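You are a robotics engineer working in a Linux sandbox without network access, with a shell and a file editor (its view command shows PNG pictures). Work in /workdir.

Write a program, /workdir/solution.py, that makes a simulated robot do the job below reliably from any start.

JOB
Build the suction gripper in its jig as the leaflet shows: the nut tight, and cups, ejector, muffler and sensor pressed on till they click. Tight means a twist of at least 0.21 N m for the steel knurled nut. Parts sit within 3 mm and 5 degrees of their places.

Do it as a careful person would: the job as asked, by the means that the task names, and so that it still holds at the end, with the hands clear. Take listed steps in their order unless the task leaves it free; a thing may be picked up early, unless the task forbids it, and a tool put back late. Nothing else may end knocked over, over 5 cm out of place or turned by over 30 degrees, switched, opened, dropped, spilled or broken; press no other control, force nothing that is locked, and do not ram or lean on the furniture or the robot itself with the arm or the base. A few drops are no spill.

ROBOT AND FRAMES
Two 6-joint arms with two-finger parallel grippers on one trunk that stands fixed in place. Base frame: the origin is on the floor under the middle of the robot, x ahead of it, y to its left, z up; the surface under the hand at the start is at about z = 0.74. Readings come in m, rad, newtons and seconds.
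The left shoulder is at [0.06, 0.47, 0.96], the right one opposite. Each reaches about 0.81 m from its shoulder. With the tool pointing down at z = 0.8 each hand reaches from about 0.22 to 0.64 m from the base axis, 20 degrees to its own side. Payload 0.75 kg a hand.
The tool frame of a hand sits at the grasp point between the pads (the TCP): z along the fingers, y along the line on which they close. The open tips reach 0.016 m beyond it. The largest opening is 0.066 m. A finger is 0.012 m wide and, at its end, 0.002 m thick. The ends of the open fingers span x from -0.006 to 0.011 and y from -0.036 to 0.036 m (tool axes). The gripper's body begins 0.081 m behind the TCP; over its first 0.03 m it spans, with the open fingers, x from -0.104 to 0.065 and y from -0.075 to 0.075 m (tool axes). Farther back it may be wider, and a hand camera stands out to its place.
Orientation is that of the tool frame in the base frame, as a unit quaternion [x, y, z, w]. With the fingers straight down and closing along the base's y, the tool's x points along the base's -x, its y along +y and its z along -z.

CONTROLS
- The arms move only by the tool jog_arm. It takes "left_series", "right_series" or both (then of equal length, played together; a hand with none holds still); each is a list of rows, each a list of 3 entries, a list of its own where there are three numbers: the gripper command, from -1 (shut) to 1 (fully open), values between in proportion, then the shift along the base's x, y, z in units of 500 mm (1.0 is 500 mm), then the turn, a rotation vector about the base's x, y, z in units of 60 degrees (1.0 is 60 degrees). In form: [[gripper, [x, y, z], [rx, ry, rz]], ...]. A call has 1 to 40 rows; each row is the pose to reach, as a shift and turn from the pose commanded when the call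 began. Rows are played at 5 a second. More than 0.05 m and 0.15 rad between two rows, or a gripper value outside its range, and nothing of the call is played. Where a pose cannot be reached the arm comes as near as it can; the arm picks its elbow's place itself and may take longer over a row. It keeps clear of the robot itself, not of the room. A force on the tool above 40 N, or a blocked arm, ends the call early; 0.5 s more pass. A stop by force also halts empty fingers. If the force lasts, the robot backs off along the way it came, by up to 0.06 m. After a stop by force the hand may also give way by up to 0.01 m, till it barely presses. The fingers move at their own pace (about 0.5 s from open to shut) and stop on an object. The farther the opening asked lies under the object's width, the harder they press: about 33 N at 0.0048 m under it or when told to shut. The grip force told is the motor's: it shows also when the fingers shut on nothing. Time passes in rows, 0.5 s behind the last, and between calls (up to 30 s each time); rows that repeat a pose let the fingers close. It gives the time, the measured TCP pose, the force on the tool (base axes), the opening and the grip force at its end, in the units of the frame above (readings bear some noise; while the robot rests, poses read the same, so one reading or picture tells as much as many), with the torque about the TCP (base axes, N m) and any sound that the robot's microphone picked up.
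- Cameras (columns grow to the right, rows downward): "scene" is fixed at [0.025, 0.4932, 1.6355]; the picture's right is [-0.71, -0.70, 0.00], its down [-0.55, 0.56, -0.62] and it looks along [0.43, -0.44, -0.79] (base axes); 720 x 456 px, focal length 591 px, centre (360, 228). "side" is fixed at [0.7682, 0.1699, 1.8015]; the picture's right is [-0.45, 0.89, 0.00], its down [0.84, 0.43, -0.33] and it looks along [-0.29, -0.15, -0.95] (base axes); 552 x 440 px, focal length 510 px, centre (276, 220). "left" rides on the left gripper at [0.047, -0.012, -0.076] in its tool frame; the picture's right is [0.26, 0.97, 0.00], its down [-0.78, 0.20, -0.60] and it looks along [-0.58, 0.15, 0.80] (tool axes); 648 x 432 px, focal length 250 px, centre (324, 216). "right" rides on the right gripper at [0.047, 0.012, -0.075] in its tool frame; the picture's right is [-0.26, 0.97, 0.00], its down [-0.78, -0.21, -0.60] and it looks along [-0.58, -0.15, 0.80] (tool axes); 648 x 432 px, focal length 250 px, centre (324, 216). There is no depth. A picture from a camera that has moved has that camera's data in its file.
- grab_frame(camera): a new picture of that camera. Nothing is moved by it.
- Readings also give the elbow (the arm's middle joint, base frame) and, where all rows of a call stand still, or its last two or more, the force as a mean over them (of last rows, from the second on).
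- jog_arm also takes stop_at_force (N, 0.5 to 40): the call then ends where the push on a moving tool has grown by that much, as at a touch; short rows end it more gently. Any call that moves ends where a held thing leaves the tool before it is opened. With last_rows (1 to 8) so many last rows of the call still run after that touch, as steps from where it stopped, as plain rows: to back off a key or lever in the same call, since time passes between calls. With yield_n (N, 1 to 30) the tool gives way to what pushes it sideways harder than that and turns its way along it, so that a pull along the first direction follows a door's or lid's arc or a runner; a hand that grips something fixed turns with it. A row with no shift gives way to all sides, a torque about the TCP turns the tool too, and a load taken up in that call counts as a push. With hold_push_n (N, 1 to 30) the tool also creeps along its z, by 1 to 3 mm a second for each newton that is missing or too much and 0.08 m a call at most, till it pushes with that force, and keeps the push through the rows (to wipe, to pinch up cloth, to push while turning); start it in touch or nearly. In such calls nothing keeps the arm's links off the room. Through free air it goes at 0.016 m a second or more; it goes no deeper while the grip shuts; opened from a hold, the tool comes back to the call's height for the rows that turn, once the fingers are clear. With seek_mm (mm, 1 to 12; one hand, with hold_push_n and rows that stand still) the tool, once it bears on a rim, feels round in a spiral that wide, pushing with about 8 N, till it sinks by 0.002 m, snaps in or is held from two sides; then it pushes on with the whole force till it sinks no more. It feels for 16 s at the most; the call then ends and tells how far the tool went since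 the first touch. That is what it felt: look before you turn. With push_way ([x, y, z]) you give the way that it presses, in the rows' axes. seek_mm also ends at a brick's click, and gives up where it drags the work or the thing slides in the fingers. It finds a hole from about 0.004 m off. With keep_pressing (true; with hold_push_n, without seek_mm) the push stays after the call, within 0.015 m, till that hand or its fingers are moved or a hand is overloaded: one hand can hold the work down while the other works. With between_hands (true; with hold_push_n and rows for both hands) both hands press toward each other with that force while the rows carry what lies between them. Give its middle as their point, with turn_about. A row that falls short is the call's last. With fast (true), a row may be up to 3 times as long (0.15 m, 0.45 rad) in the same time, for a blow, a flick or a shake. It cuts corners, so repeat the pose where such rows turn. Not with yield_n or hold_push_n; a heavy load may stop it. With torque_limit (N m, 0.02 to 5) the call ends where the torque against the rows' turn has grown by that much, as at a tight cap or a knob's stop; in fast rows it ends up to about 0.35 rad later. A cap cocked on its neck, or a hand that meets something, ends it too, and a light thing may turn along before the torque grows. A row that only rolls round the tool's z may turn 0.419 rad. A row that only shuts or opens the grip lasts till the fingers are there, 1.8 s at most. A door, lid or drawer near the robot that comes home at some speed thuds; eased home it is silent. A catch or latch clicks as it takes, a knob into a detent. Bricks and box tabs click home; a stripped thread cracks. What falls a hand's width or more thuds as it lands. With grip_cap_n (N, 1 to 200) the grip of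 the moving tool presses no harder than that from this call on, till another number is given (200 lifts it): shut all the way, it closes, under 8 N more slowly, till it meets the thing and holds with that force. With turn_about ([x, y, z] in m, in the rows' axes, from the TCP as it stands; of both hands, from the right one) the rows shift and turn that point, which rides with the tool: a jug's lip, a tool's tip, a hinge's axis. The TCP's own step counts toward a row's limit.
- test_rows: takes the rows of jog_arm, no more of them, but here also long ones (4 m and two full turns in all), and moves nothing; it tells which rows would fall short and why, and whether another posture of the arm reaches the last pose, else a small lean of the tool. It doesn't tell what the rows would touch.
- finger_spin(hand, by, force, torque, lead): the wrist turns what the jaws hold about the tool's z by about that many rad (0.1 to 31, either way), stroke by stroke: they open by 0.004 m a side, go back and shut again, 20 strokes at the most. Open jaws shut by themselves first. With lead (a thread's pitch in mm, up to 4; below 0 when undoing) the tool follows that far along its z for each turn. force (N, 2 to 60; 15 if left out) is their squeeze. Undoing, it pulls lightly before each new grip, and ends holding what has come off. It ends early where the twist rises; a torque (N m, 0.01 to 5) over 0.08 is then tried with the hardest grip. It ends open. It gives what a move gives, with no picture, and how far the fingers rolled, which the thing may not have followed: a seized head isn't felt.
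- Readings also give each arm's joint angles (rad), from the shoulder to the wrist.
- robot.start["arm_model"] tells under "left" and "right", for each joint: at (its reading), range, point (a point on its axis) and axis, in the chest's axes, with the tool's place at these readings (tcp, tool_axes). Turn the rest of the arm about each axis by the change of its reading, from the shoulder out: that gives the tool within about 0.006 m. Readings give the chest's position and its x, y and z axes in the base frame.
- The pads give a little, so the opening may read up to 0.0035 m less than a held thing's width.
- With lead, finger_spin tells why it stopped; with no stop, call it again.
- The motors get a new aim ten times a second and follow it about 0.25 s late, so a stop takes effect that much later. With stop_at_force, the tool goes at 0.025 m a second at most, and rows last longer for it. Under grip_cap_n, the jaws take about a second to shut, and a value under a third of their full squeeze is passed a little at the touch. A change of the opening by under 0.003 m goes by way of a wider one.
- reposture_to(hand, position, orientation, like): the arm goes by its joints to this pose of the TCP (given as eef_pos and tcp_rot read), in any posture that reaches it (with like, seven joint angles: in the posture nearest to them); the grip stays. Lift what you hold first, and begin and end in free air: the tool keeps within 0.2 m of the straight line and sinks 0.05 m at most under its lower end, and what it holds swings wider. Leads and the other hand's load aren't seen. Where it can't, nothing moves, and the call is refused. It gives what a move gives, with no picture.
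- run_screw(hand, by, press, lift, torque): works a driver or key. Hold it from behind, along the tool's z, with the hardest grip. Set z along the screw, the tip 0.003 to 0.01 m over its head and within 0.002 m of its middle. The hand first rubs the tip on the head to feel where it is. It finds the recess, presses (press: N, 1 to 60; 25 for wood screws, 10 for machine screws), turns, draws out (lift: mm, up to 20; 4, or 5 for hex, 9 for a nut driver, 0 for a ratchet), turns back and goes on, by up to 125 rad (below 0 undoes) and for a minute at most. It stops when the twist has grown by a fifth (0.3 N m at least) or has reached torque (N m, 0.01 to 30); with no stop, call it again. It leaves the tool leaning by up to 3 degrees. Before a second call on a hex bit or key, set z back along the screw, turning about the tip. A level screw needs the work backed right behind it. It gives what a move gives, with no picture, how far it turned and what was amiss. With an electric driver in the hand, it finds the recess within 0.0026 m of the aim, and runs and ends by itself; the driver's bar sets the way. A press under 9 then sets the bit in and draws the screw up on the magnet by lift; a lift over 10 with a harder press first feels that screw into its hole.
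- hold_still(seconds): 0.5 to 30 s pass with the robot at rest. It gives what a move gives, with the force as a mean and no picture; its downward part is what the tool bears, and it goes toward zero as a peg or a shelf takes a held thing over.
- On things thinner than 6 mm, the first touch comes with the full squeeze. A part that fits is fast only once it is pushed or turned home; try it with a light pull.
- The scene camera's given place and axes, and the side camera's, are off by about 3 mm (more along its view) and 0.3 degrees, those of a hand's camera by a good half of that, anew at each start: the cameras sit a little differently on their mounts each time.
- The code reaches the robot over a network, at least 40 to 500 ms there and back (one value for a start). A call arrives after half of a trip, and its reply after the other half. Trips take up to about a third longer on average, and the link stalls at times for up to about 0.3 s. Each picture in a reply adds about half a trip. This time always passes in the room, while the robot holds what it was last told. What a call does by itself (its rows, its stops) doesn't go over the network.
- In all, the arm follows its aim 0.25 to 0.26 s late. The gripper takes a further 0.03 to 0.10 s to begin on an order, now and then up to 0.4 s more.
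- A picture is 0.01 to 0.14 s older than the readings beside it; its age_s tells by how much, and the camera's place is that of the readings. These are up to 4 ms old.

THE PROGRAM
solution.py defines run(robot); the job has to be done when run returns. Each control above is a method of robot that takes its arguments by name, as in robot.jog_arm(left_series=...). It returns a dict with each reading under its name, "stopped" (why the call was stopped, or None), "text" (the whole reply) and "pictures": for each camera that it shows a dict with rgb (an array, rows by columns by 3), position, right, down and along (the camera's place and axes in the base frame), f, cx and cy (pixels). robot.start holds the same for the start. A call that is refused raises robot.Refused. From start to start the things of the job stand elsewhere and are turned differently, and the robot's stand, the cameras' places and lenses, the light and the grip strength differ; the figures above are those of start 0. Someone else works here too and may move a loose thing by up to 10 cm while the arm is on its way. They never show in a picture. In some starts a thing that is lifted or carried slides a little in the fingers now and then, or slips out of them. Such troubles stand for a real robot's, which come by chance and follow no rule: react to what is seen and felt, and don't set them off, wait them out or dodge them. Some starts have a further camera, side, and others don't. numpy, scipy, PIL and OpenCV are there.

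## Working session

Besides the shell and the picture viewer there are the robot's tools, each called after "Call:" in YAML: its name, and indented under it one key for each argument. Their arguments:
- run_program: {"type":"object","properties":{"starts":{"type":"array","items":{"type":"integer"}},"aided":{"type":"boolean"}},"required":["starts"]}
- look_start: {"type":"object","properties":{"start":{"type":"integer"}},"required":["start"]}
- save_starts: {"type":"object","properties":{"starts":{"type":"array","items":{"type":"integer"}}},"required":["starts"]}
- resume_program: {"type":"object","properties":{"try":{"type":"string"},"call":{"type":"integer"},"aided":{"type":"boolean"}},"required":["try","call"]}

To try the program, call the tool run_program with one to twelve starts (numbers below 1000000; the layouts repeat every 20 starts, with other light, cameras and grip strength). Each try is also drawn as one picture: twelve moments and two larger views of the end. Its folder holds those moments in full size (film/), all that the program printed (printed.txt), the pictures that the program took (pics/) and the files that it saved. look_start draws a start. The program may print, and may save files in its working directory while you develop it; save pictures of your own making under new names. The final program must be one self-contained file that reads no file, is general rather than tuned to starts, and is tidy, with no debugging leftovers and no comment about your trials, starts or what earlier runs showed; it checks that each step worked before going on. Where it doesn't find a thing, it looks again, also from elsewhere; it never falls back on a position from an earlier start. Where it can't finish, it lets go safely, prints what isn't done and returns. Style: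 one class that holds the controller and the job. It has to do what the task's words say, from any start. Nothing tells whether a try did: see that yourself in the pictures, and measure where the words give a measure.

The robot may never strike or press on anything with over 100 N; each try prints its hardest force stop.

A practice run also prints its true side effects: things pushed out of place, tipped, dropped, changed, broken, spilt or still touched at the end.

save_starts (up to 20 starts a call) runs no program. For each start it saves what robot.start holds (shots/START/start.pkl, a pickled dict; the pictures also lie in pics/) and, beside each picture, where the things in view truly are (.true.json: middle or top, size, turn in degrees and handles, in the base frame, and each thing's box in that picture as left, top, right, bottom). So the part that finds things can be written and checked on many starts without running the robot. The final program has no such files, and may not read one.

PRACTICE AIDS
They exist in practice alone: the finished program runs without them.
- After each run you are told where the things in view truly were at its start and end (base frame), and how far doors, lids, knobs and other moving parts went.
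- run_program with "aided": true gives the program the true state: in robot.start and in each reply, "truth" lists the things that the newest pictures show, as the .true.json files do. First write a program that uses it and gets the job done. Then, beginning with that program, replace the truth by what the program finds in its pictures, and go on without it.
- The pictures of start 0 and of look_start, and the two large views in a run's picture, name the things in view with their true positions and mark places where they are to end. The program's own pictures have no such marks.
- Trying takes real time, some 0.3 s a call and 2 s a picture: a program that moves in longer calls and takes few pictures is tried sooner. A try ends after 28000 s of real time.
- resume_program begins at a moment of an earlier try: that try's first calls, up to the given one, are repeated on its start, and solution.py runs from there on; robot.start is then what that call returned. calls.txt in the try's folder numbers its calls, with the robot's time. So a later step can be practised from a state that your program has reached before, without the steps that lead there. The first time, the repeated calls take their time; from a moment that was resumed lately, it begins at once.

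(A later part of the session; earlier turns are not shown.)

```bash
cd /workdir && sed -n 560,1063p src/f_builder.py
```

```text
            thing.T, thing.cov = T, resting_spread(T, period, 5, 5)
            align(view, bodies, [thing] + [view.hand] * (self.jig is None), known + [view.hand])
            results.append((self.evidence(view, thing, known + [view.hand]) * min(1, thing.shown + 0.3), thing.T))
            view.hand.T = before
        return sorted(results, key=lambda result: -result[0])

    def find(self, thing, near, level=TABLE):
        """Searches the bench for an upright thing, from a point outward, till it is plainly seen."""
        best = (0.0, None)
        for spot in lookouts_from(near):
            best = max([best, *self.match(self.view_of(spot), thing, BENCH, level)], key=lambda result: result[0])
            if best[0] > 0.55:
                break
        if best[0] < 0.4:
            raise RuntimeError(f"the {thing.name} was not found")
        self.leave(thing, best[1], 5)

    def fit_to_views(self, views, part, T, sink_mm, lean_deg):
        """Fits a part to two pictures, from its pose in the first, which leaves its distance open. Gives its merit,
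        how much outline it explains, and its pose."""
        known, hand = self.apart_from(part), views[1].hand
        before, sight = hand.T, unit(moved(inverse(T), placed(views[0].camera)[:3, 3]))
        part.T, part.cov = T, resting_spread(T, part.period, 1.5, 3, 0.3, lean_deg)
        part.cov[:3, :3] += np.outer(sight, sight) * (sink_mm * MM) ** 2
        align(views[1], [part], [part], known + [hand])
        for doubts in ((2, 1.5, 1), (1, 0.7, 0.7)):
            sightings = [(view, visible_edges(view, [part], known + [view.hand])) for view in views]
            refine(sightings, [part, hand], [T, before], doubts)
        merits, shown = np.array([(self.evidence(view, part, known + [view.hand]), part.shown) for view in views]).T
        hand.T = before
        return merits @ shown / max(shown.sum(), 1), sum(np.prod(support(e)) for _, e in sightings if len(e.points)), part.T

    def identify(self, views, part, point):
        """How a part lies near a point, from two close pictures: its merit and its pose. It may lean on something."""
        fits, area = [(0, 0.0, None)], [(middle - 0.025, middle + 0.025) for middle in point[:2]]
        floor = relief(self.apart_from(part))
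        for pair in (views, views[::-1]):
            for _, T in self.match(pair[0], part, area, count=2)[:4]:
                for favour, sink_mm, lean_deg in ((1, 0.3, 0.3), (0.93, 8, 10)):
                    merit, explained, fitted = self.fit_to_views(pair, part, T, sink_mm, lean_deg)
                    if could_rest(part, fitted, floor):
                        fits.append((favour * merit * explained ** 0.4, merit, fitted))
        return max(fits, key=lambda fit: fit[0])[1:]

    def search(self, part, expected):
        """Searches the bench for a part that may have fallen, and looks closely at what resembles it most; first where
        it is expected, if anywhere. A place counts for less each time that it has led to nothing."""
        def letdown(point):
            return 0.06 * sum(np.linalg.norm(point - other) < 0.02 for other in part.found_at)

        sure, best, followed = 0.48 if VIVID[part.shape[0].stuff] else 0.55, (0.4, None), []
        leads = [(1.0, middle_of(part, part.T))] * expected
        for spot in [None] * expected + lookouts_from((part.T[0, 3] - 0.04, part.T[1, 3])) + [None] * 3:
            if spot:
                leads += [(merit, middle_of(part, T)) for merit, T in self.match(self.view_of(spot), part, BENCH)]
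            leads = [(merit, point) for merit, point in leads
                     if merit > 0.28 and min(np.hypot(*(point - arm.shoulder)[:2]) for arm in self.arms) < 0.73
                     and all(np.linalg.norm(point - other) > 0.02 for other in followed)]
            if leads:
                followed.append(max(leads, key=lambda lead: lead[0] - letdown(lead[1]))[1])
                views = [self.view_at(followed[-1], turn * DEG, 20 * DEG, 0.21) for turn in (-30, 30)]
                merit, T = self.identify(views, part, followed[-1])
                best = max(best, (merit - letdown(followed[-1]), T), key=lambda result: result[0])
            if best[0] > max(0.45, sure - 0.03 * (len(followed) - 1 + 2 * expected)):
                break
        if best[1] is None:
            raise RuntimeError(f"the {part.name} was not found")
        part.found_at.append(middle_of(part, best[1]))
        return best[1]

    def find_again(self, part, expected=False):
        """Searches for a part whose pose is not known: first for what it stood in, then for the part itself."""
        self.views, stand = {}, part.parent
        if stand is not None and not rides_on(stand, self.jig):
            self.find(stand, tuple(placed(stand)[:2, 3]))
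            if self.shows(self.view_of(tuple(placed(part)[:2, 3])), part):
                return
        part.period = LOOKS_ALIKE.get(part.name, FULL_TURN)
        self.leave(part, self.ways_to_lay(part, placed(part)[:3, :3], [middle_of(part, placed(part))], FULL_TURN)[0], 5)
        self.things = self.apart_from(part)
        try:
            T = self.search(part, expected)
        finally:
            self.things.append(part)
        if part.period == 0 and abs(T[2, 2]) < 0.9:
            T = T @ upright((0, 0, 0), np.arctan2(-T[2, 1], -T[2, 0]))
        self.leave(part, T, 4)

    def shows(self, view, part):
        """Whether a picture shows a part where it should be."""
        known = self.apart_from(part) + [view.hand]
        copy = body(part.shape, placed(part), resting_spread(placed(part), part.period, 4, 3))
        align(view, [copy], [copy], known)
        return self.evidence(view, copy, known) > 0.4

    def leave(self, thing, T, doubt_mm):
        """Notes that a thing rests loose at a pose."""
        loose = (1, 2) if lean_of(T) > 3 * DEG else ()
        self.attach(thing, None, T, resting_spread(T, LOOKS_ALIKE.get(thing.name, 1), doubt_mm, doubt_mm, *loose))

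    def attach(self, thing, parent, T, cov):
        thing.parent, thing.T, thing.prior, thing.cov = parent, T, T, cov

    def add(self, name, parent=None, at=(0, 0, 0)):
        thing = body(SHAPES[name], np.eye(4), name=name)
        thing.period, thing.seat, thing.found_at = LOOKS_ALIKE.get(name, FULL_TURN), None, []
        self.attach(thing, parent, pose(np.array(at) * MM), spread([0.6, 0.6, 0.15], 0.2))
        self.things.append(thing)
        return thing

    def survey(self):
        for arm in self.arms:
            self.calibrate_camera(arm)
        self.view_of(LOOKOUTS[0])
        jig = self.add("jig")
        self.find(jig, LOOKOUTS[0])
        self.jig, self.views = jig, {}
        jig.T = upright(np.r_[jig.T[:2, 3], TABLE], yaw_of(jig.T))
        for arm in self.arms:
            for turn, tilt, distance in ((0, 12, 0.3), (-35, 25, 0.22), (35, 25, 0.22)):
                self.overlook(arm, jig.T[:3, 3], turn * DEG, tilt * DEG, distance)
                self.look(arm)
        for name, near, level in (("frame", 3, 0.014), ("flange", 2, 0), ("holder", 4, 0), ("ejector", 2, 0),
                                  ("sensor", 4, 0), ("nut", 2, 0), ("tray", 1, 0)):
            self.view_of(LOOKOUTS[near])
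            thing = self.add(name)
            if name == "holder":
                self.add("muffler", thing, (0, 0, 2))
            if name == "tray":
                for kind, x in (("stem", 60), ("sleeve", 0), ("cup", -60)):
                    for y in TRAY_COLUMNS:
                        self.add(kind, thing, (x, y, 8))
            self.find(thing, LOOKOUTS[near], TABLE + level)
            if name == "frame":
                self.leave(self.add("stand"), shifted(thing.T, -level * UP), 2)
        self.views = {}

    def named(self, name):
        return [thing for thing in self.things if thing.name == name]

    # ------------------------------------------------------------ handling

    def look_at(self, arm, part):
        """Looks at a resting part, together with what it stands in."""
        chain = [part.parent, part] if part.parent not in (None, self.jig) else [part]
        return self.look(arm, *chain)

    def pick(self, part, plan):
        """Takes a part up. Tells whether the hand has it."""
        arm, grasp = plan.arm, plan.grasp
        self.park(self.other(arm))
        self.turn_over(part, inverse(placed(part)) @ plan.start)

        def hand():
            return placed(part) @ grasp.hand

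        arm.jaws = FULL_OPENING
        self.travel(arm, backed_off(hand(), 0.075))
        if not self.look_at(arm, part):
            return False
        arm.jaws = min(FULL_OPENING, grasp.width + 0.014)
        self.glide(arm, backed_off(hand(), 0.022))
        if not self.look_at(arm, part):
            return False
        self.settle(arm, backed_off(hand(), 0.022), [GRIP_POINT], 2 * MM, 3 * MM)
        self.glide(arm, shifted(hand(), 0.5 * MM * UP), 0.005)
        self.look_at(arm, part)
        self.settle(arm, hand(), [GRIP_POINT], 1.2 * MM, 1.2 * MM)
        self.set_jaws(arm, 0)
        if abs(arm.opening - grasp.width + 0.001) > 0.004:
            self.set_jaws(arm, grasp.width + 0.014)
            self.glide(arm, backed_off(arm.hand.T, 0.05))
            return False
        loose = (1, 2) if lean_of(placed(part)) > 3 * DEG else ()
        part.cov = resting_spread(placed(part), part.period == FULL_TURN, 1.2, 3, *loose)
        self.look_at(arm, part)
        held = inverse(arm.hand.T) @ placed(part)
        self.attach(part, arm.hand, held, held_spread(held, 0.6, 1.2))
        arm.load, arm.grasp, part.found_at = part, grasp, []
        self.glide(arm, shifted(arm.hand.T, 0.025 * UP), 0.008)
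        return True

    def let_go(self, arm, parent, T, cov):
        part, arm.load = arm.load, None
        self.relax(arm)
        self.set_jaws(arm, arm.grasp.width + 0.012)
        self.attach(part, parent, T, cov)
        self.glide(arm, backed_off(arm.hand.T, 0.05), 0.012)

    def set_down(self, arm, goal):
        """Stands or lays the load on the table."""
        part = arm.load
        self.travel(arm, backed_off(goal @ inverse(part.T), 0.03))
        self.look(arm, part)
        self.glide(arm, shifted(goal, 5 * MM * UP) @ inverse(part.T), 0.01)
        for depth in np.array([1.5, 3.5, 5.5]) * MM:
            self.bear(arm, self.sinking(arm, self.height_of(part, goal) + depth), 0)
            if self.height_of(part, goal) > 0.6 * MM - depth:
                break
        T = pose([*placed(part)[:2, 3], goal[2, 3]], rot_z(yaw_of(placed(part) @ inverse(goal))) @ goal[:3, :3])
        self.let_go(arm, None, T, resting_spread(T, part.period == FULL_TURN, 2, 2))
        self.look(arm, part)
        self.leave(part, part.T, 4)

    def sinking(self, arm, drop, aside=0.0):
        """The step of the joints that takes the hand down."""
        return joints_for(arm, shifted(arm.hand.T, aside - drop * UP), arm.q[3]) - arm.q

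    def bear(self, arm, step, force, sway=False):
        """Takes a step of the joints and then bears straight down with the load. A mere order to go deeper would
        push it outward. A swaying force helps it down a chamfer on which friction holds it."""
        count = int(np.linalg.norm(twist_between(arm_pose(arm.q), arm_pose(arm.q + step))[:3]) / (2.5 * MM)) + 2
        aims = self.aims_along(arm, list(np.linspace(arm.q, arm.q + step, count)))
        pushes = [-force * share * UP for share in (0, 0.5, 1, 1)]
        if sway:
            axes = rot_z(self.heading_to(arm, arm.hand.T[:3, 3]))
            pushes += [axes @ [0.3 * np.cos(a) - 0.25, 0.15 * np.sin(a), -1] * force for a in np.arange(4, 15) * np.pi / 4]
            pushes += [-force * UP] * 2
        return self.jog(arm, [*aims, *(aims[-1] + np.array(pushes) @ self.give(arm, arm.q + step))])

    def height_of(self, part, seat):
        """How far the highest of a part's holes still is above its seat."""
        holes = HANDLING[part.name].holes
        return (moved(placed(part), holes) - moved(seat, holes))[:, 2].max()

    def work_down(self, arm, seat, stalls):
        """Works the load down its guides till it is home or stuck. Once it is in them, the grip is kept over the seat."""
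        part = arm.load
        how = HANDLING[part.name]
        while stalls < 3 and not self.clicked:
            left = self.height_of(part, seat)
            if left < (how.slack if stalls else 1.5 * MM):
                return
            drop = 1 * MM if stalls else min(left, 12 * MM)
            aside = (moved(seat @ inverse(part.T), GRIP_POINT) - moved(arm.hand.T, GRIP_POINT)) * [1, 1, 0]
            leaning = np.linalg.norm(aside) > 2 * MM and left < how.entries[0] - 3 * MM
            self.bear(arm, self.sinking(arm, drop, aside * leaning), how.force * (1 + 0.25 * stalls),
                      sway=stalls > 0 and not leaning)
            stalls = stalls + 1 if self.height_of(part, seat) > left - 1.5 * MM else 0

    def land(self, arm, guides, seat, entry, attempt):
        """Sets the load on a rim at some height above seat(). A touch swings the leaning hand outward, and friction
        locks it against going back, so it lands a little short; each further attempt lands a little elsewhere."""
        part = arm.load
        how = HANDLING[part.name]
        outward = unit((seat()[:3, 3] - arm.shoulder) * [1, 1, 0])
        spiral = 0.6 * attempt ** 0.5 * np.array([1.3 * np.cos(2.4 * attempt), 0.8 * np.sin(2.4 * attempt)])
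        aside = ((spiral[0] - 1.2) * outward + spiral[1] * np.cross(UP, outward)) * MM
        twist = upright((0, 0, 0), (0, 4, -4, 0)[attempt % 4] * DEG * (part.name == "flange"))

        def over(height):
            return shifted(seat(), (entry + height) * UP + aside) @ twist @ inverse(part.T)

        self.glide(arm, over(5 * MM), 0.005)
        self.look(arm, *guides, part)
        holes = moved(part.T, how.holes)
        self.settle(arm, over(5 * MM), holes, 1.3 * MM, 3.5 * MM)
        self.bear(arm, self.short_step(arm, over(-3 * MM), holes, 2 * MM), 0.6 * how.force)
        short = (seat()[:3, 3] - placed(part)[:3, 3]) @ outward
        if self.height_of(part, seat()) > entry - 1 * MM and short > 0.5 * MM:
            self.bear(arm, self.sinking(arm, 5 * MM), 0.3 * how.force)

    def insert(self, arm, base, place):
        """Threads the load into its guides and brings it home at a place on a base. Tells whether it got there."""
        part, guides = arm.load, [] if base is self.jig else [base]
        how = HANDLING[part.name]

        def seat():
            return placed(base) @ place

        entry = how.entries[0]
        self.travel(arm, backed_off(shifted(seat(), entry * UP) @ inverse(part.T), 0.04))
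        self.look(arm, *guides, part)
        self.clicked = False
        height = self.height_of(part, seat())
        for attempt in range(4 if part.name == "flange" else 8):
            if not self.can_reach(arm, shifted(seat(), entry * UP) @ inverse(part.T)):
                break
            self.land(arm, guides, seat, entry, attempt)
            self.work_down(arm, seat(), int(self.height_of(part, seat()) > entry - 1.2 * MM))
            self.look(arm, *guides, part)
            height = self.height_of(part, seat())
            if part.name not in CLICKING:
                if height < how.slack and lean_of(placed(part)) < 6 * DEG:
                    return True
            elif self.clicked or (height < entry - 3 * MM and self.press(arm)):
                return True
            entry = how.entries[how.entries > height - 4 * MM].min(initial=how.entries[0])
        self.glide(arm, shifted(arm.hand.T, (how.entries[0] + 0.01 - height) * UP), 0.005)
        return False

    def press(self, arm):
        """Pushes the load straight down, harder and harder. Tells whether it clicked."""
        for force in range(5, 21, 3):
            if self.clicked or not self.bear(arm, self.sinking(arm, 1 * MM), force):
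                break
        return self.clicked

    def read_boss(self, arm):
        """Holds the flange up to the other hand's camera to see how its boss, hidden from above, is turned."""
        flange, viewer = arm.load, self.other(arm)
        spot = np.array([0.47, 0.08 * arm.shoulder[1], TABLE + 0.16])
        heading = self.heading_to(viewer, spot)
        axes = hand_pose(spot, heading, 34 * DEG)[:3, :3]
        eye = spot - 0.2 * np.array([np.cos(heading), np.sin(heading), 0.12])
        yaws, merits = np.arange(0, 90, 2) * DEG, 0
        for turn in np.array([0, 20, 40]) * DEG * -np.sign(arm.shoulder[1]):
            self.travel(arm, upright(spot, self.heading_to(arm, spot) + turn) @ inverse(flange.T))
            if turn == 0:
                self.travel(viewer, pose(eye - axes @ viewer.camera.T[:3, 3], axes))
            merits += boss_merits(self.picture(viewer), flange, [arm.hand, viewer.hand], yaws)
        self.park(viewer)
        merits = merits + 0.6 * (np.roll(merits, 1) + np.roll(merits, -1))
        self.turn_over(flange, upright((0, 0, 0), yaws[merits.argmax()]))
        flange.period = np.pi / 2

    def turn_over(self, part, twin):
        """Gives a part other axes of its own, without changing where it is."""
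        turn = np.kron(np.eye(2), twin[:3, :3])
        part.T, part.prior, part.cov = part.T @ twin, part.prior @ twin, turn.T @ part.cov @ turn

    def best_seat(self, arm, seats):
        """The seat that the hand can best bring its load to as it holds it now."""
        grasp = SimpleNamespace(hand=inverse(arm.load.T), jaws=arm.grasp.jaws)
        return self.easiest(arm, seats, grasp, self.obstacles(arm.load))

    def put_aside(self, arm):
        """Stands the load on a free spot of the table; failing that, lays it there as it hangs from the hand."""
        part, spots = arm.load, self.free_spots(arm.load)
        goal = self.best_seat(arm, self.ways_to_lay(part, np.eye(3), spots, 15 * DEG))[1]
        if goal is None:
            axes = (hand_pose(spots[0], self.heading_to(arm, spots[0]), 20 * DEG) @ part.T)[:3, :3]
            goal = self.ways_to_lay(part, axes, spots, FULL_TURN)[0]
        self.set_down(arm, goal)

    def shove(self, part):
        """Pushes a part that no hand can grip out of its corner."""
        arm, start, end = self.plan_shove(part)
        if arm is None:
            raise LookupError(f"no hand can get at the {part.name}")
        self.park(self.other(arm))
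        self.travel(arm, backed_off(start, 0.05))
        self.look_at(arm, part)
        self.set_jaws(arm, 0)
        self.glide(arm, start, 0.008)
        self.settle(arm, start, [GRIP_POINT], 2 * MM, 1.5 * MM)
        self.glide(arm, end, 0.004)
        self.glide(arm, backed_off(arm.hand.T, 0.05), 0.012)
        part.found_at = []

    def fetch(self, part):
        """Takes a part up. Gives the hand and the seat turned to suit it, or else makes a move toward that."""
        plan = self.route(part, twins(part.seat, part.period))
        if not np.isfinite(plan.cost):
            self.shove(part)
            self.find_again(part)
            return None, None
        arm, fallen = plan.arm, not stands(placed(part))
        if not self.pick(part, plan):
            raise LookupError(f"the {part.name} was not where it should be")
        if fallen:
            self.set_down(arm, plan.goal)
            self.find_again(part, expected=True)
            return None, None
        if part.name == "flange":
            self.read_boss(arm)
        cost, seat = self.best_seat(arm, twins(part.seat, part.period))
        if cost < (HANDOVER_COST + 6 if part.name == "flange" or not plan.final else np.inf):
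            return arm, seat
        if plan.final or part.name == "flange":
            self.put_aside(arm)
        else:
            self.set_down(arm, plan.goal)
        return None, None

    def release(self, arm, base, place):
        """Lets go of the load on its seat. Tells whether it is home: it has clicked, or a picture shows it there."""
        part = arm.load
        lean = 8 if part.name == "stem" else 2.5
        self.let_go(arm, base, place, spread([1, 1, 2.5], [lean, lean, 2 if part.period else 0.1]))
        for turn in (0, 30, -30):
            if turn:
                self.overlook(arm, placed(part)[:3, 3], turn * DEG, 25 * DEG, 0.22)
            seen = self.look(arm, part)
            off = twist_between(place, part.T)
            if part.name in CLICKING or (seen and np.linalg.norm(off[:3]) < 3 * MM and lean_of(part.T) < 5 * DEG):
                off = off * [0.5, 0.5, 0, 0, 0, 0.5] * (part.name == "frame")
                self.attach(part, base, place @ twist_pose(off), spread([0.5, 0.5, 0.1], [0.1, 0.1, 0.4]))
                return True
        return False

    def fit(self, part, base, at):
        """Puts a part on its seat, which lies at a place in the axes of another thing. A part that gets lost on the way
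        is searched for."""
        part.seat = placed(base) @ pose(np.array(at) * MM)
        for _ in range(16):
            try:
                arm, seat = self.fetch(part)
                if arm is None:
                    continue
                place = inverse(placed(base)) @ seat
                if not self.insert(arm, base, place):
                    self.put_aside(arm)
                    self.find_again(part, expected=True)
                elif not self.release(arm, base, place):
                    self.find_again(part, expected=True)
                else:
                    return self.tighten(part) if part.name == "nut" else None
            except LookupError:
                self.find_again(part)
        raise RuntimeError(f"the {part.name} would not go on")

    # ------------------------------------------------------------ the nut

    def on_nut(self, arm, nut, turn):
        """The hand's pose on the nut, at a turn from the middle of its stroke."""
        point = moved(self.jig.T, [0, 0, nut.T[2, 3] + 10.5 * MM])
        return hand_pose(point, self.heading_to(arm, point) + turn, NUT_TILT)

    def swing(self, arm, nut, start, end, stepwise=False):
        """Swings the leaning hand round the nut's axis. Step by step, it gives the twists that it reads on the way."""
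        path = [arm.q]
        for turn in np.linspace(start, end, int(abs(end - start) / (3 * DEG if stepwise else 0.11)) + 2)[1:]:
            path.append(joints_for(arm, self.on_nut(arm, nut, turn), path[-1][3]))
        aims = self.aims_along(arm, path)
        calls, twists = [[aim] for aim in aims[2:]] if stepwise else [aims + aims[-1:]], []
        for rows in calls:
            twists.append(self.reply[f"{arm.side}_moment"][2] if arm.sure and self.jog(arm, rows) else np.nan)
        return np.array(twists)

    def turn_nut(self, arm, nut, reach, stepwise=False):
        """One stroke on the nut, from a turn to its opposite, with the hardest grip."""
        width = HANDLING["nut"].width
        nut.prior = pose(nut.T[2, 3] * UP)
        self.look(arm, nut)
        self.settle(arm, self.on_nut(arm, nut, reach), [GRIP_POINT], 2 * MM, 2 * MM)
        self.set_jaws(arm, 0)
        held = abs(arm.opening - width) < 4 * MM
        twists = self.swing(arm, nut, reach, -reach, stepwise) if held else None
        self.set_jaws(arm, width + 0.012)
        if not held:
            raise LookupError("the nut is not on its stud")
        return twists

    def nut_twist(self, arm, nut):
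        """The twist that the nut withstands: what the arm reads on it beyond what it reads swinging free."""
        reach = 18 * DEG
        self.swing(arm, nut, -STROKE, reach)
        free = self.swing(arm, nut, reach, -reach, stepwise=True)
        self.swing(arm, nut, -reach, reach)
        twists = np.convolve(self.turn_nut(arm, nut, reach, stepwise=True) - free, np.ones(3) / 3, "valid")
        return twists[np.isfinite(twists)].max(initial=0)

    def tighten(self, nut):
        """Runs the nut down onto the frame and tightens it. No hand reaches it upright, so it leans and swings."""
        arm, rest, twists = self.left, nut.cov, []
        self.park(self.right)
        nut.cov, arm.jaws = spread([0.4, 0.4, 2], [1, 1, 0.1]), HANDLING["nut"].width + 0.012
        for stroke in range(45):
            if stroke == 0 or not arm.sure:
                self.travel(arm, backed_off(self.on_nut(arm, nut, STROKE), 0.04))
                self.look(arm, nut)
                self.glide(arm, self.on_nut(arm, nut, STROKE), 0.006)
            self.turn_nut(arm, nut, STROKE)
            if nut.T[2, 3] - NUT_HOME > (0.5 * MM if stroke < 25 else 2 * MM):
                self.swing(arm, nut, -STROKE, STROKE)
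                continue
            twists.append(self.nut_twist(arm, nut))
            if twists[-1] > 1.4 * TIGHT or sum(twist > 1.1 * TIGHT for twist in twists) > 2:
                self.glide(arm, backed_off(arm.hand.T, 0.05), 0.012)
                return self.attach(nut, self.jig, pose(NUT_HOME * UP), rest)
            self.swing(arm, nut, -18 * DEG, STROKE)
        self.glide(arm, backed_off(arm.hand.T, 0.05), 0.012)
        raise RuntimeError("the nut did not come tight")

    # ------------------------------------------------------------ the whole job

    def do_step(self, name, base, at):
        part = next(part for part in self.named(name) if not rides_on(part, self.jig))
        self.fit(part, self.named(base)[0], at)

    def stand_back(self):
        """Puts down whatever is held and takes both hands out of the way."""
        for arm in sorted(self.arms, key=lambda arm: arm.parked):
            with contextlib.suppress(LookupError, self.robot.Refused):
                if arm.load:
                    self.put_aside(arm)
            with contextlib.suppress(LookupError, self.robot.Refused):
                self.park(arm)

    def build(self):
        steps = list(LEAFLET)
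        try:
            self.survey()
            while steps:
                self.do_step(*steps[0])
                steps.pop(0)
        except (RuntimeError, self.robot.Refused) as trouble:
            print(f"Stopped: {trouble}. Not done: {', '.join(step[0] for step in steps)}.")
        self.stand_back()


def run(robot):
    GripperBuilder(robot).build()
```

```bash
cd /workdir && sed -n 274,306p src/f_builder.py; cat tools/devtail.py tools/mock.py tools/t_route.py tools/tr.sh tools/build.py exp9.py
```

```text
        excess = np.hypot(wrist[0], wrist[1]) - np.sqrt(0.594 ** 2 - wrist[2] ** 2)
        return shifted(T, -max(0, excess) * unit(wrist * [1, 1, 0]))

    def heading_to(self, arm, point):
        return np.arctan2(point[1] - arm.shoulder[1], point[0] - arm.shoulder[0])

    def parking_place(self, arm):
        return np.array([0.36, 0.92 * arm.shoulder[1], TABLE + 0.2])

    def park(self, arm):
        if not arm.parked:
            self.travel(arm, hand_pose(self.parking_place(arm), 0, 0))
            arm.parked = True

    # ------------------------------------------------------------ planning

    def obstacles(self, *left_out):
        clouds = [moved(placed(b), SKINS[b.name]) for b in self.things if not any(rides_on(b, o) for o in left_out)]
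        return np.vstack(clouds + [np.zeros((0, 3))])

    def gaps(self, arm, T, cloud, jaws=None):
        """The room round the fingers with their load, and round the rest of the hand."""
        cloud = cloud[np.sum((cloud - moved(T, [0, 0, -0.05])) ** 2, axis=1) < 0.26 ** 2]
        tips = gap_to(jaws or arm.hand.shape, T, cloud)
        if arm.load and not jaws:
            tips = min(tips, gap_to(arm.load.shape, T @ arm.load.T, cloud))
        corners = moved(from_shoulder(arm, T), np.vstack([part.corners for part in arm.bulk]))
        platform = np.maximum(corners[:, 0] - 0.16, corners[:, 2] + 0.125).min()
        return tips, min(gap_to(arm.bulk, T, cloud), platform - 0.01)

    def strain(self, arm, T, cloud, jaws, limit=np.inf):
        """A cost of working at a pose and of coming up to it: tilt, tight reach, a straight wrist, little room."""
        poses = [backed_off(T, distance) for distance in (0, 0.02, 0.05)]
import pickle, time, traceback, os
np.set_printoptions(linewidth=200, suppress=True, precision=2)
U6 = np.array([MM] * 3 + [DEG] * 3)
RESUME = None; SEED = 0; WALL = 3600; T0 = time.time()
LOGF = open('log.txt', 'w')
def say(*a):
    print(*a, file=LOGF, flush=True)
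def overlay(view, edges, zoom=1.5):
    im = cv2.resize(np.clip(view.image * min(2.0, 110 / view.image.mean()), 0, 255).astype(np.uint8)[..., ::-1], None, fx=zoom, fy=zoom, interpolation=cv2.INTER_CUBIC)
    if edges is not None and len(edges.points):
        px = edge_pixels(view, edges)[1]; m = getattr(edges, 'match', np.zeros(len(px)))
        for p, k in zip(px, m):
            cv2.circle(im, tuple(((p + 0.5) * zoom * 16 - 8).astype(int)), 8, (0, 255, 0) if k > 0.4 else (0, 0, 255), -1, cv2.LINE_AA, 4)
    return im[::-1, ::-1]
class Spy:
    def __init__(s, robot):
        s.r = robot; s.start = robot.start; s.Refused = robot.Refused; s.n = 0; s.truth = robot.start.get('truth'); s.pic = None; s.inject = None
        s.rng = np.random.default_rng(int(abs(sum(robot.start['pictures']['left']['rgb'][::37, ::41].ravel().astype(int)))) + SEED if 'pictures' in robot.start and 'left' in robot.start['pictures'] else SEED)
    def __getattr__(s, name):
        def call(**kw):
            s.n += 1; injected = False
            if time.time() - T0 > WALL: raise TimeoutError('wall')
            if name == 'jog_arm' and s.inject:
                key = [k for k in kw if k.endswith('_series')][0]; rows = kw[key]
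                if s.inject(key.split('_')[0], rows):
                    k = int(s.rng.integers(2, len(rows) - 2)); injected = True
                    kw[key] = rows[:k] + [[1.0, r[1], r[2]] for r in rows[k:k + 3]]
            try: r = getattr(s.r, name)(**kw)
            except s.Refused as e:
                say(s.n, name, 'REFUSED', e); raise
            if r.get('truth'): s.truth = r['truth']
            if injected: r = dict(r, stopped='injected', text=r['text'] + '\ninjected: left the tool')
            if name == 'grab_frame': s.pic = list(r['pictures'].values())[0]
            else:
                odd = [l for l in r['text'].split('\n') if not l.startswith(('left_', 'right_', 'chest', 'clock', 'left joints', 'right joints', 'truth', 'stops so far')) and l]
                if odd or r['stopped']: say('   #', s.n, name, r['stopped'], odd)
            return r
        return call
class Dev(GripperBuilder):
    def __init__(s, robot):
        s.moves = []; s.looks = []
        if RESUME:
            st = pickle.load(open(RESUME, 'rb')); s.__dict__.update(st['state']); s.robot = Spy(robot); s.robot.n = st['n']; s.clicked = False; s.moves = []; s.looks = []
        else: super().__init__(Spy(robot))
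    def state(s): return {k: v for k, v in s.__dict__.items() if k not in ('robot', 'moves', 'looks', 'view', 'reply', 'views')} | dict(views={})
    def checkpoint(s, tag):
        s.take_readings(s.robot.hold_still(seconds=0.5))
        pickle.dump(dict(state=s.state(), n=s.robot.n), open(f'cp_{s.robot.n}.pkl', 'wb')); say('=== checkpoint', tag, s.robot.n, 'clock', s.reply['clock'], 'cpu', round(time.process_time()), 'wall', round(time.time() - T0))
    def rec(s, kind, arm, q0, extra):
        s.moves.append((s.robot.n, kind, arm.side, q0, arm.q.copy(), arm.aim.copy(), extra, s.reply.get(arm.side + '_force'), s.reply.get(arm.side + '_moment'), arm.load.name if arm.load else None, s.reply['clock']))
    def jog(s, arm, aims, **k):
        q0, a0 = arm.q, arm.aim; ok = super().jog(arm, aims, **k); s.rec('jog', arm, q0, np.array([a0] + list(aims))); return ok
    def travel(s, arm, goal):
        super().travel(arm, goal); say(s.robot.n, 'travel', arm.side, 'tcp', arm.hand.T[:3, 3] * 1e3, 'q', arm.q, 'miss', (arm.hand.T[:3, 3] - goal[:3, 3]) * 1e3, 't', s.reply['clock'])
    def glide(s, arm, goal, *a, **k):
        d = goal[:3, 3] - arm.hand.T[:3, 3]; ok = super().glide(arm, goal, *a, **k)
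        say(s.robot.n, 'glide', arm.side, 'by', d * 1e3, 'miss', (arm.hand.T[:3, 3] - goal[:3, 3]) * 1e3, 'qerr', ((arm.q - joints_for(arm, goal, arm.q[3])) * 1e3).round(0), 'F', s.reply[arm.side + '_force']); return ok
    def nudge(s, arm, goal, point):
        m = lambda: np.r_[(moved(arm.hand.T, point) - moved(goal, point)).mean(0) * 1e3, (rotation_vector(arm.hand.T[:3, :3] @ goal[:3, :3].T) / DEG)[:3 * (len(point) > 1)]]
        a, q0 = m(), arm.q; ok = super().nudge(arm, goal, point)
        say(s.robot.n, 'nudge', a, '->', m(), 'want', ((arm.aim - s.aim_for(arm, q0)) * 1e3).round(0), 'got', ((arm.q - q0) * 1e3).round(0)); return ok
    def height_of(s, part, seat):
        s.seat = seat; return super().height_of(part, seat)
    def insert(s, arm, base, place):
        s.seat = placed(base) @ place; part = arm.load; s.tries = 0; ok = super().insert(arm, base, place)
        H = arm.hand.T; h = rot_z(np.arctan2(-H[0, 1], H[1, 1]))
        say('note insert', part.name, arm.side, ok, 'tries', s.tries, 'end', (h.T @ (placed(part)[:3, 3] - (placed(base) @ place)[:3, 3]) * 1e3).round(1), 'lean', round(lean_of(placed(part)) / DEG, 1), 'call', s.robot.n); return ok
    def land(s, arm, guides, seat, *a):
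        s.seat = seat(); s.tries += 1; return super().land(arm, guides, seat, *a)
    def set_down(s, arm, goal):
        s.seat = goal; part = arm.load; super().set_down(arm, goal); say('note set_down', part.name, 'lean', round(lean_of(goal) / DEG), s.last, s.true_of(part), 'call', s.robot.n)
    def release(s, arm, base, place):
        part = arm.load; ok = super().release(arm, base, place); say('note release', part.name, ok, s.last); return ok
    def find_again(s, part, expected=False):
        say('note find_again', part.name, 'call', s.robot.n, traceback.format_exc().strip().split('\n')[-1], s.true_of(part))
        if FINDCP: s.checkpoint('lost')
        super().find_again(part, expected); say('note found', placed(part)[:3, 3] * 1e3, 'lean', round(lean_of(placed(part)) / DEG), s.true_of(part))
    def nut_twist(s, arm, nut):
        t = super().nut_twist(arm, nut); say('note twist', round(t, 2), 'height', round((nut.T[2, 3] - NUT_HOME) * 1e3, 1), 'call', s.robot.n); return t
    def swing(s, arm, nut, a, b, stepwise=False):
        t = super().swing(arm, nut, a, b, stepwise); say(s.robot.n, 'swing', round(b / DEG), t, 'F', s.reply[arm.side + '_force']); return t
    def evidence(s, view, thing, scene):
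        e = super().evidence(view, thing, scene); thing.marks = e; return e
    def bear(s, arm, step, force, sway=False):
        h = lambda: (twist_between(s.seat, placed(arm.load)) / U6).round(1); a = h(); ok = super().bear(arm, step, force, sway)
        say(s.robot.n, 'bear', arm.load.name, round(force, 1), 'sway' * bool(sway), a[:3], '->', h(), 'F', s.reply[arm.side + '_force'], 'CLICK' * s.clicked); return ok
    def set_jaws(s, arm, o):
        super().set_jaws(arm, o); say(s.robot.n, 'jaws', round(o * 1e3, 1), '->', round(arm.opening * 1e3, 1), 'force', s.reply[arm.side + '_grasp_force'])
    def calibrate_camera(s, arm):
        n = s.robot.n; super().calibrate_camera(arm); say('mount', arm.side, s.robot.n - n, (arm.camera.T[:3, 3] - camera_mount(arm.side)[:3, 3]) * 1e3)
    def survey(s):
        super().survey(); s.to_mine = np.eye(4); pairs = []
        for t in s.robot.start.get('truth') or []:
            c = [placed(p)[:3, 3] for p in s.named(t['name'].split()[-1])]
            if c: pairs.append((np.array(t['centre']), min(c, key=lambda p: np.hypot(*(p - t['centre'])[:2]))))
        if len(pairs) > 3:
            from scipy.optimize import least_squares
            A, B = np.array(pairs).transpose(1, 0, 2); f = lambda x: upright((x[0], x[1], 0), x[2])
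            r = least_squares(lambda x: (moved(f(x), A) - B)[:, :2].ravel(), np.zeros(3), loss='cauchy', f_scale=0.01); r = least_squares(lambda x: (moved(f(x), A) - B)[:, :2].ravel(), r.x, loss='cauchy', f_scale=0.003)
            s.to_mine = f(r.x); say('to_mine', r.x * 1e3, np.median(np.abs(r.fun)) * 1e3)
    def true_of(s, thing):
        T = placed(thing); best = None
        for t in s.robot.truth or []:
            if t['name'].split()[-1] == thing.name:
                c = moved(T, [-.006 * (thing.name == 'ejector'), 0, t['size'][2] / 2 - .01 * (thing.name == 'muffler')]); d = moved(getattr(s, 'to_mine', np.eye(4)), t['centre']) - c
                if best is None or np.linalg.norm(d) < np.linalg.norm(best[0]): best = (d, t)
        return '' if best is None else f"true {moved(getattr(s, 'to_mine', np.eye(4)), best[1]['centre']) * 1e3} yaw {best[1]['yaw'] + 90} tilt {best[1]['tilt']} d {best[0] * 1e3}"
    def look(s, arm, *things, view=None):
        view = view or s.picture(arm); T0 = arm.hand.T; pri = [t.prior for t in things]
        pre = pickle.dumps(dict(state=s.state(), side=arm.side, things=[[k for k, b in enumerate(s.things) if b is t][0] for t in things], pic=s.robot.pic)) if KEEP else None
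        if pre: open(f'pre_{s.robot.n}.pkl', 'wb').write(pre)
        ok = super().look(arm, *things, view=view); e = getattr(view, 'edges', None); view.anchored = e is not None and any(b is s.jig for b in e.bodies)
        say(s.robot.n, 'look', arm.side, 'anch' if view.anchored else '', 'hand', twist_between(T0, arm.hand.T) / U6, 'sup %.2f' % support(e)[0] if e is not None and hasattr(e, 'match') else '')
        for t, p in zip(things, pri):
            s.last = ('seen' if t.seen else 'NOT SEEN', round(getattr(t, 'marks', 0), 2), (twist_between(p, t.T) / U6).round(1))
            say('      ', t.name, 'ok' if t.seen else 'NOT SEEN', np.array([getattr(t, 'marks', 0)]), 'v%.1f' % getattr(t, 'shown', 0), 'moved', twist_between(p, t.T) / U6, 'at', placed(t)[:3, 3] * 1e3, s.true_of(t))
        s.looks.append((s.robot.n, arm.side, arm.q.copy(), arm.hand.T.copy(), view.anchored, arm.load.name if arm.load else None))
        cv2.imwrite(f'o_{s.robot.n:04d}.jpg', overlay(view, e), [1, 88]); return ok
    def match(s, view, thing, *a, **k):
        r = super().match(view, thing, *a, **k); say(s.robot.n, 'match', thing.name, [(round(m, 2), (T[:3, 3] * 1e3).round().tolist(), round(yaw_of(T) / DEG), round(lean_of(T) / DEG)) for m, T in r[:3]]); return r
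    def identify(s, views, part, point):
        m, T = super().identify(views, part, point); say(s.robot.n, 'note identify', part.name, 'near', point * 1e3, round(m, 2), None if T is None else (T[:3, 3] * 1e3, round(lean_of(T) / DEG))); return m, T
    def shove(s, part):
        t = time.process_time(); say('note shove', part.name, 'call', s.robot.n); super().shove(part); say('note shoved', s.true_of(part), 'cpu', round(time.process_time() - t))
    def put_aside(s, arm):
        say('note put_aside', arm.load.name, 'call', s.robot.n); return super().put_aside(arm)
    def pick(s, part, plan):
        ok = super().pick(part, plan)
        if not ok or not stands(plan.start): say('note pick', part.name, ok, 'lean', round(lean_of(plan.start) / DEG), 'call', s.robot.n)
        return ok
    def route(s, part, *a):
        t = time.process_time(); p = super().route(part, *a)
        if not np.isfinite(p.cost): say('note no route', part.name, 'cpu', round(time.process_time() - t, 1)); return p
        H = [T @ p.grasp.hand for T in (p.start, p.goal)]
        say('route', p.arm.side, part.name, round(p.cost, 1), 'final' if p.final else 'relay', 'tilt', np.array([np.arccos(-h[2, 2]) for h in H]) / DEG, 'heading', np.array([np.arctan2(-h[0, 1], h[1, 1]) for h in H]) / DEG, 'to', p.goal[:3, 3] * 1e3, 'cpu', round(time.process_time() - t, 1)); return p
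    def read_boss(s, arm):
        super().read_boss(arm); say('boss yaw in jig', (yaw_of(placed(arm.load)) - yaw_of(s.jig.T)) / DEG % 90, s.true_of(arm.load))
KEEP = True; FINDCP = True
def run(robot):
    b = Dev(robot)
    try: job(b)
    except Exception: say(traceback.format_exc()); print(traceback.format_exc()[-200:])
    pickle.dump(dict(moves=b.moves, looks=b.looks), open('rec.pkl', 'wb'))
    say('end', b.robot.n, 'cpu', round(time.process_time())); print('calls', b.robot.n)
# python3 tools/mock.py cp.pkl ... : runs the dev solution.py on an ideal robot without pictures, from checkpoints
import sys,os,pickle,time
os.chdir('/tmp'); src=open('/workdir/solution.py').read(); exec(compile(src,'solution.py','exec'))
class Fake:
    class Refused(Exception): pass
    def __init__(s): s.start={}; s.clock=0
    def reply(s,text=''):
        r=dict(text=text,stopped=None,clock=s.clock)
        for a in s.b.arms:
            T=shifted(arm_pose(s.q[a.side]),a.shoulder); h=a.side
            r|={h+'_eef_pos':T[:3,3],h+'_tcp_rot':Rotation.from_matrix(T[:3,:3]).as_quat(),h+'_joint angles':np.insert(s.q[h]*JOINT_SIGNS[h],2,0),h+'_opening':s.o[h],h+'_force':[0,0,0],h+'_moment':[0,0,0.5*(a.jaws==0)],h+'_grasp_force':0}
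        return r
    def hold_still(s,**k): return s.reply()
    def reposture_to(s,**k): return s.reply()
    def jog_arm(s,**k):
        for a in s.b.arms:
            rows=k.get(a.side+'_series')
            if not rows: continue
            assert 1<=len(rows)<=40
            P=np.array([[0]*6]+[r[1]+r[2] for r in rows]); s.clock+=0.2*len(rows)+0.8
            assert np.linalg.norm(np.diff(P[:,:3],axis=0),axis=1).max()<=0.1 and all(-1<=r[0]<=1 for r in rows)
            A=arm_pose(a.aim); q=s.q[a.side]
            for row in P[1:]:
                T=pose(A[:3,3]+row[:3]*0.5,Rotation.from_rotvec(row[3:]*60*DEG).as_matrix()@A[:3,:3])
                assert np.linalg.norm(wrist_place(T))<0.606,'out of reach'
                aim=arm_joints(T,q[3]); r=aim.copy()
                for _ in range(3): r=r+aim-s.b.aim_for(a,r)-a.bias
                d=drag_of(r-aim); q=np.clip(q,r-d,r+d)
            s.q[a.side]=q; w=0
            for t in s.b.things:
                if t.name in HANDLING and np.linalg.norm(moved(placed(t),HANDLING[t.name].grip)-moved(true_pose(a,q),GRIP_POINT))<0.006 or t is a.load: w=HANDLING[t.name].width-0.001
            s.o[a.side]=max(w,(rows[-1][0]+1)/2*FULL_OPENING)
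        return s.reply('heard: snap' if s.b.pressing else '')
class Mock(Dev):
    pressing=False
    def picture(s,arm): return None
    def look(s,arm,*things,view=None):
        s.last=''
        for t in things:
            t.seen=True; t.T=t.prior
            if t.name=='nut' and t.parent is s.jig and t.cov[0,0]<0.2e-6: t.T=pose(max(NUT_HOME,t.T[2,3]-0.001)*UP)
        return True
    def press(s,*a,**k):
        s.pressing=True; r=GripperBuilder.press(s,*a,**k); s.pressing=False; return r
    def checkpoint(s,tag): say('===',tag,s.robot.n,'clock',round(s.robot.r.clock),'cpu',round(time.process_time()))
def boss_merits(view,flange,others,yaws): return np.random.rand(len(yaws))
_say=say
def say(*a):
    _say(*a)
    if str(a[0]).startswith(('route','===','note')): print(*a)
for f in sys.argv[1:]:
    RESUME=os.path.join('/workdir',f); r=Fake(); b=Mock(r); r.b=b; r.q={a.side:a.q for a in b.arms}; r.o={a.side:a.opening for a in b.arms}
    for t in b.things: t.shape=SHAPES[t.name]; t.seat=getattr(t,"seat",None); t.found_at=[]
    print('#####',f)
    try: job(b)
    except Exception: print(traceback.format_exc()[-900:])
import sys; A=sys.argv[1:]; __name__='x'
exec(open('/workdir/tools/t_search.py').read())
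base=pickle.load(open('runs/029_start4/cp_42.pkl' if os.path.exists('runs/029_start4/cp_42.pkl') else glob.glob('runs/029_start4/cp_4?.pkl')[0],'rb'))['state']
def prepared(r):
    b,part=builder(r)
    for k in ('arms','left','right'): setattr(b,k,base[k])
    if not os.path.exists(f'/tmp/id_{r["tag"]}.pkl'):
        spot=r['spot']; part.seat=None; m,T=b.identify(r['vs'][1:],part,spot); pickle.dump(dict(res=[(m,T)],m=m,T=T),open(f'/tmp/id_{r["tag"]}.pkl','wb'))
    T=pickle.load(open(f'/tmp/id_{r["tag"]}.pkl','rb'))['T']
    if part.period==0 and abs(T[2,2])<0.9: T=T@upright((0,0,0),np.arctan2(-T[2,1],-T[2,0]))
    b.leave(part,T,4); step=[s for s in LEAFLET if s[0]==part.name][-1]
    at={'ejector':(0,52,52),'sensor':(0,-52,52),'muffler':(6,52,65)}.get(part.name,step[2]); part.seat=b.jig.T@pose(np.array(at)*MM); return b,part
if A and A[0] in '01':
  for f in drop_files()[int(A[0])::2]:
    r=load_drop(f)
    if len(A)>1 and r['name'] not in A and r['tag'] not in A: continue
    b,part=prepared(r); T=part.T; t0=time.time()
    try:
        p=b.route(part,twins(part.seat,part.period)); H=[X@p.grasp.hand for X in (p.start,p.goal)]
        s=f"{p.arm.side[0]} {p.cost:.1f} {'final' if p.final else 'relay' if stands(T) else 'stand' if stands(p.goal) else 'LAY'} tilt {[int(np.arcsin(-h[2,0])/DEG) for h in H]}"
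    except RuntimeError as e: s='NONE'
    print(r['tag'],r['name'],(middle_of(part,T)*1e3).astype(int),int(lean_of(T)/DEG),s,f'{time.time()-t0:.0f}s',flush=True)
export OMP_NUM_THREADS=1; (timeout 560 python3 tools/t_route.py 0 "$@" > /tmp/s0.txt 2>&1 & timeout 560 python3 tools/t_route.py 1 "$@" > /tmp/s1.txt 2>&1; wait); sort -k2,2 -k1,1n /tmp/s0.txt /tmp/s1.txt | sed -E 's/ +/ /g; s/\[ /[/'
import sys,glob
src=''.join(open(f).read() for f in sorted(glob.glob('/workdir/src/[a-z]_*.py')))
if len(sys.argv)>1:
    src+='\n\n'+open('/workdir/tools/devtail.py').read()+'\n'+open(sys.argv[1]).read()
    for a in sys.argv[2:]: src+='\n'+a+'\n'
compile(src,'solution.py','exec'); open('/workdir/solution.py','w').write(src); print(len(src.splitlines()),'lines')
def job(b):
    todo=getattr(b,'todo',0); rng=b.robot.rng
    for t in b.things: t.shape=SHAPES[t.name]
    kinds=list(rng.choice(['flange','stem','frame','nut','ejector','sensor','muffler','sleeve','cup'],NDROP,replace=False,p=np.array([3,3,1,3,2,2,2,3,3])/22)) if NDROP else []
    doomed={int(rng.choice([k+1 for k,s in enumerate(LEAFLET) if s[0]==kind])) for kind in kinds}; say('note doomed',sorted(doomed)); now=[0]
    def inject(side,rows):
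        arm=getattr(b,side)
        if now[0] in doomed and arm.load and rows[0][0]==-1 and len(rows)>=7 and travelling[0] and rng.random()<0.6:
            doomed.discard(now[0]); say('note INJECT',arm.load.name,placed(arm.load)[:3,3]*1e3); return True
    b.robot.inject=inject; travelling=[False]; travel=Dev.travel
    def trav(s,arm,goal):
        travelling[0]=True
        try: travel(s,arm,goal)
        finally: travelling[0]=False
    Dev.travel=trav
    def step(k,f):
        now[0]=k
        if todo<=k<STOP and k not in SKIP: f(); b.todo=k+1; b.checkpoint(f'{k}')
    step(0,b.survey)
    for k,s in enumerate(LEAFLET): step(k+1,lambda:b.do_step(*s))
    b.stand_back(); print('done')
STOP=99
SKIP=()
NDROP=3
```

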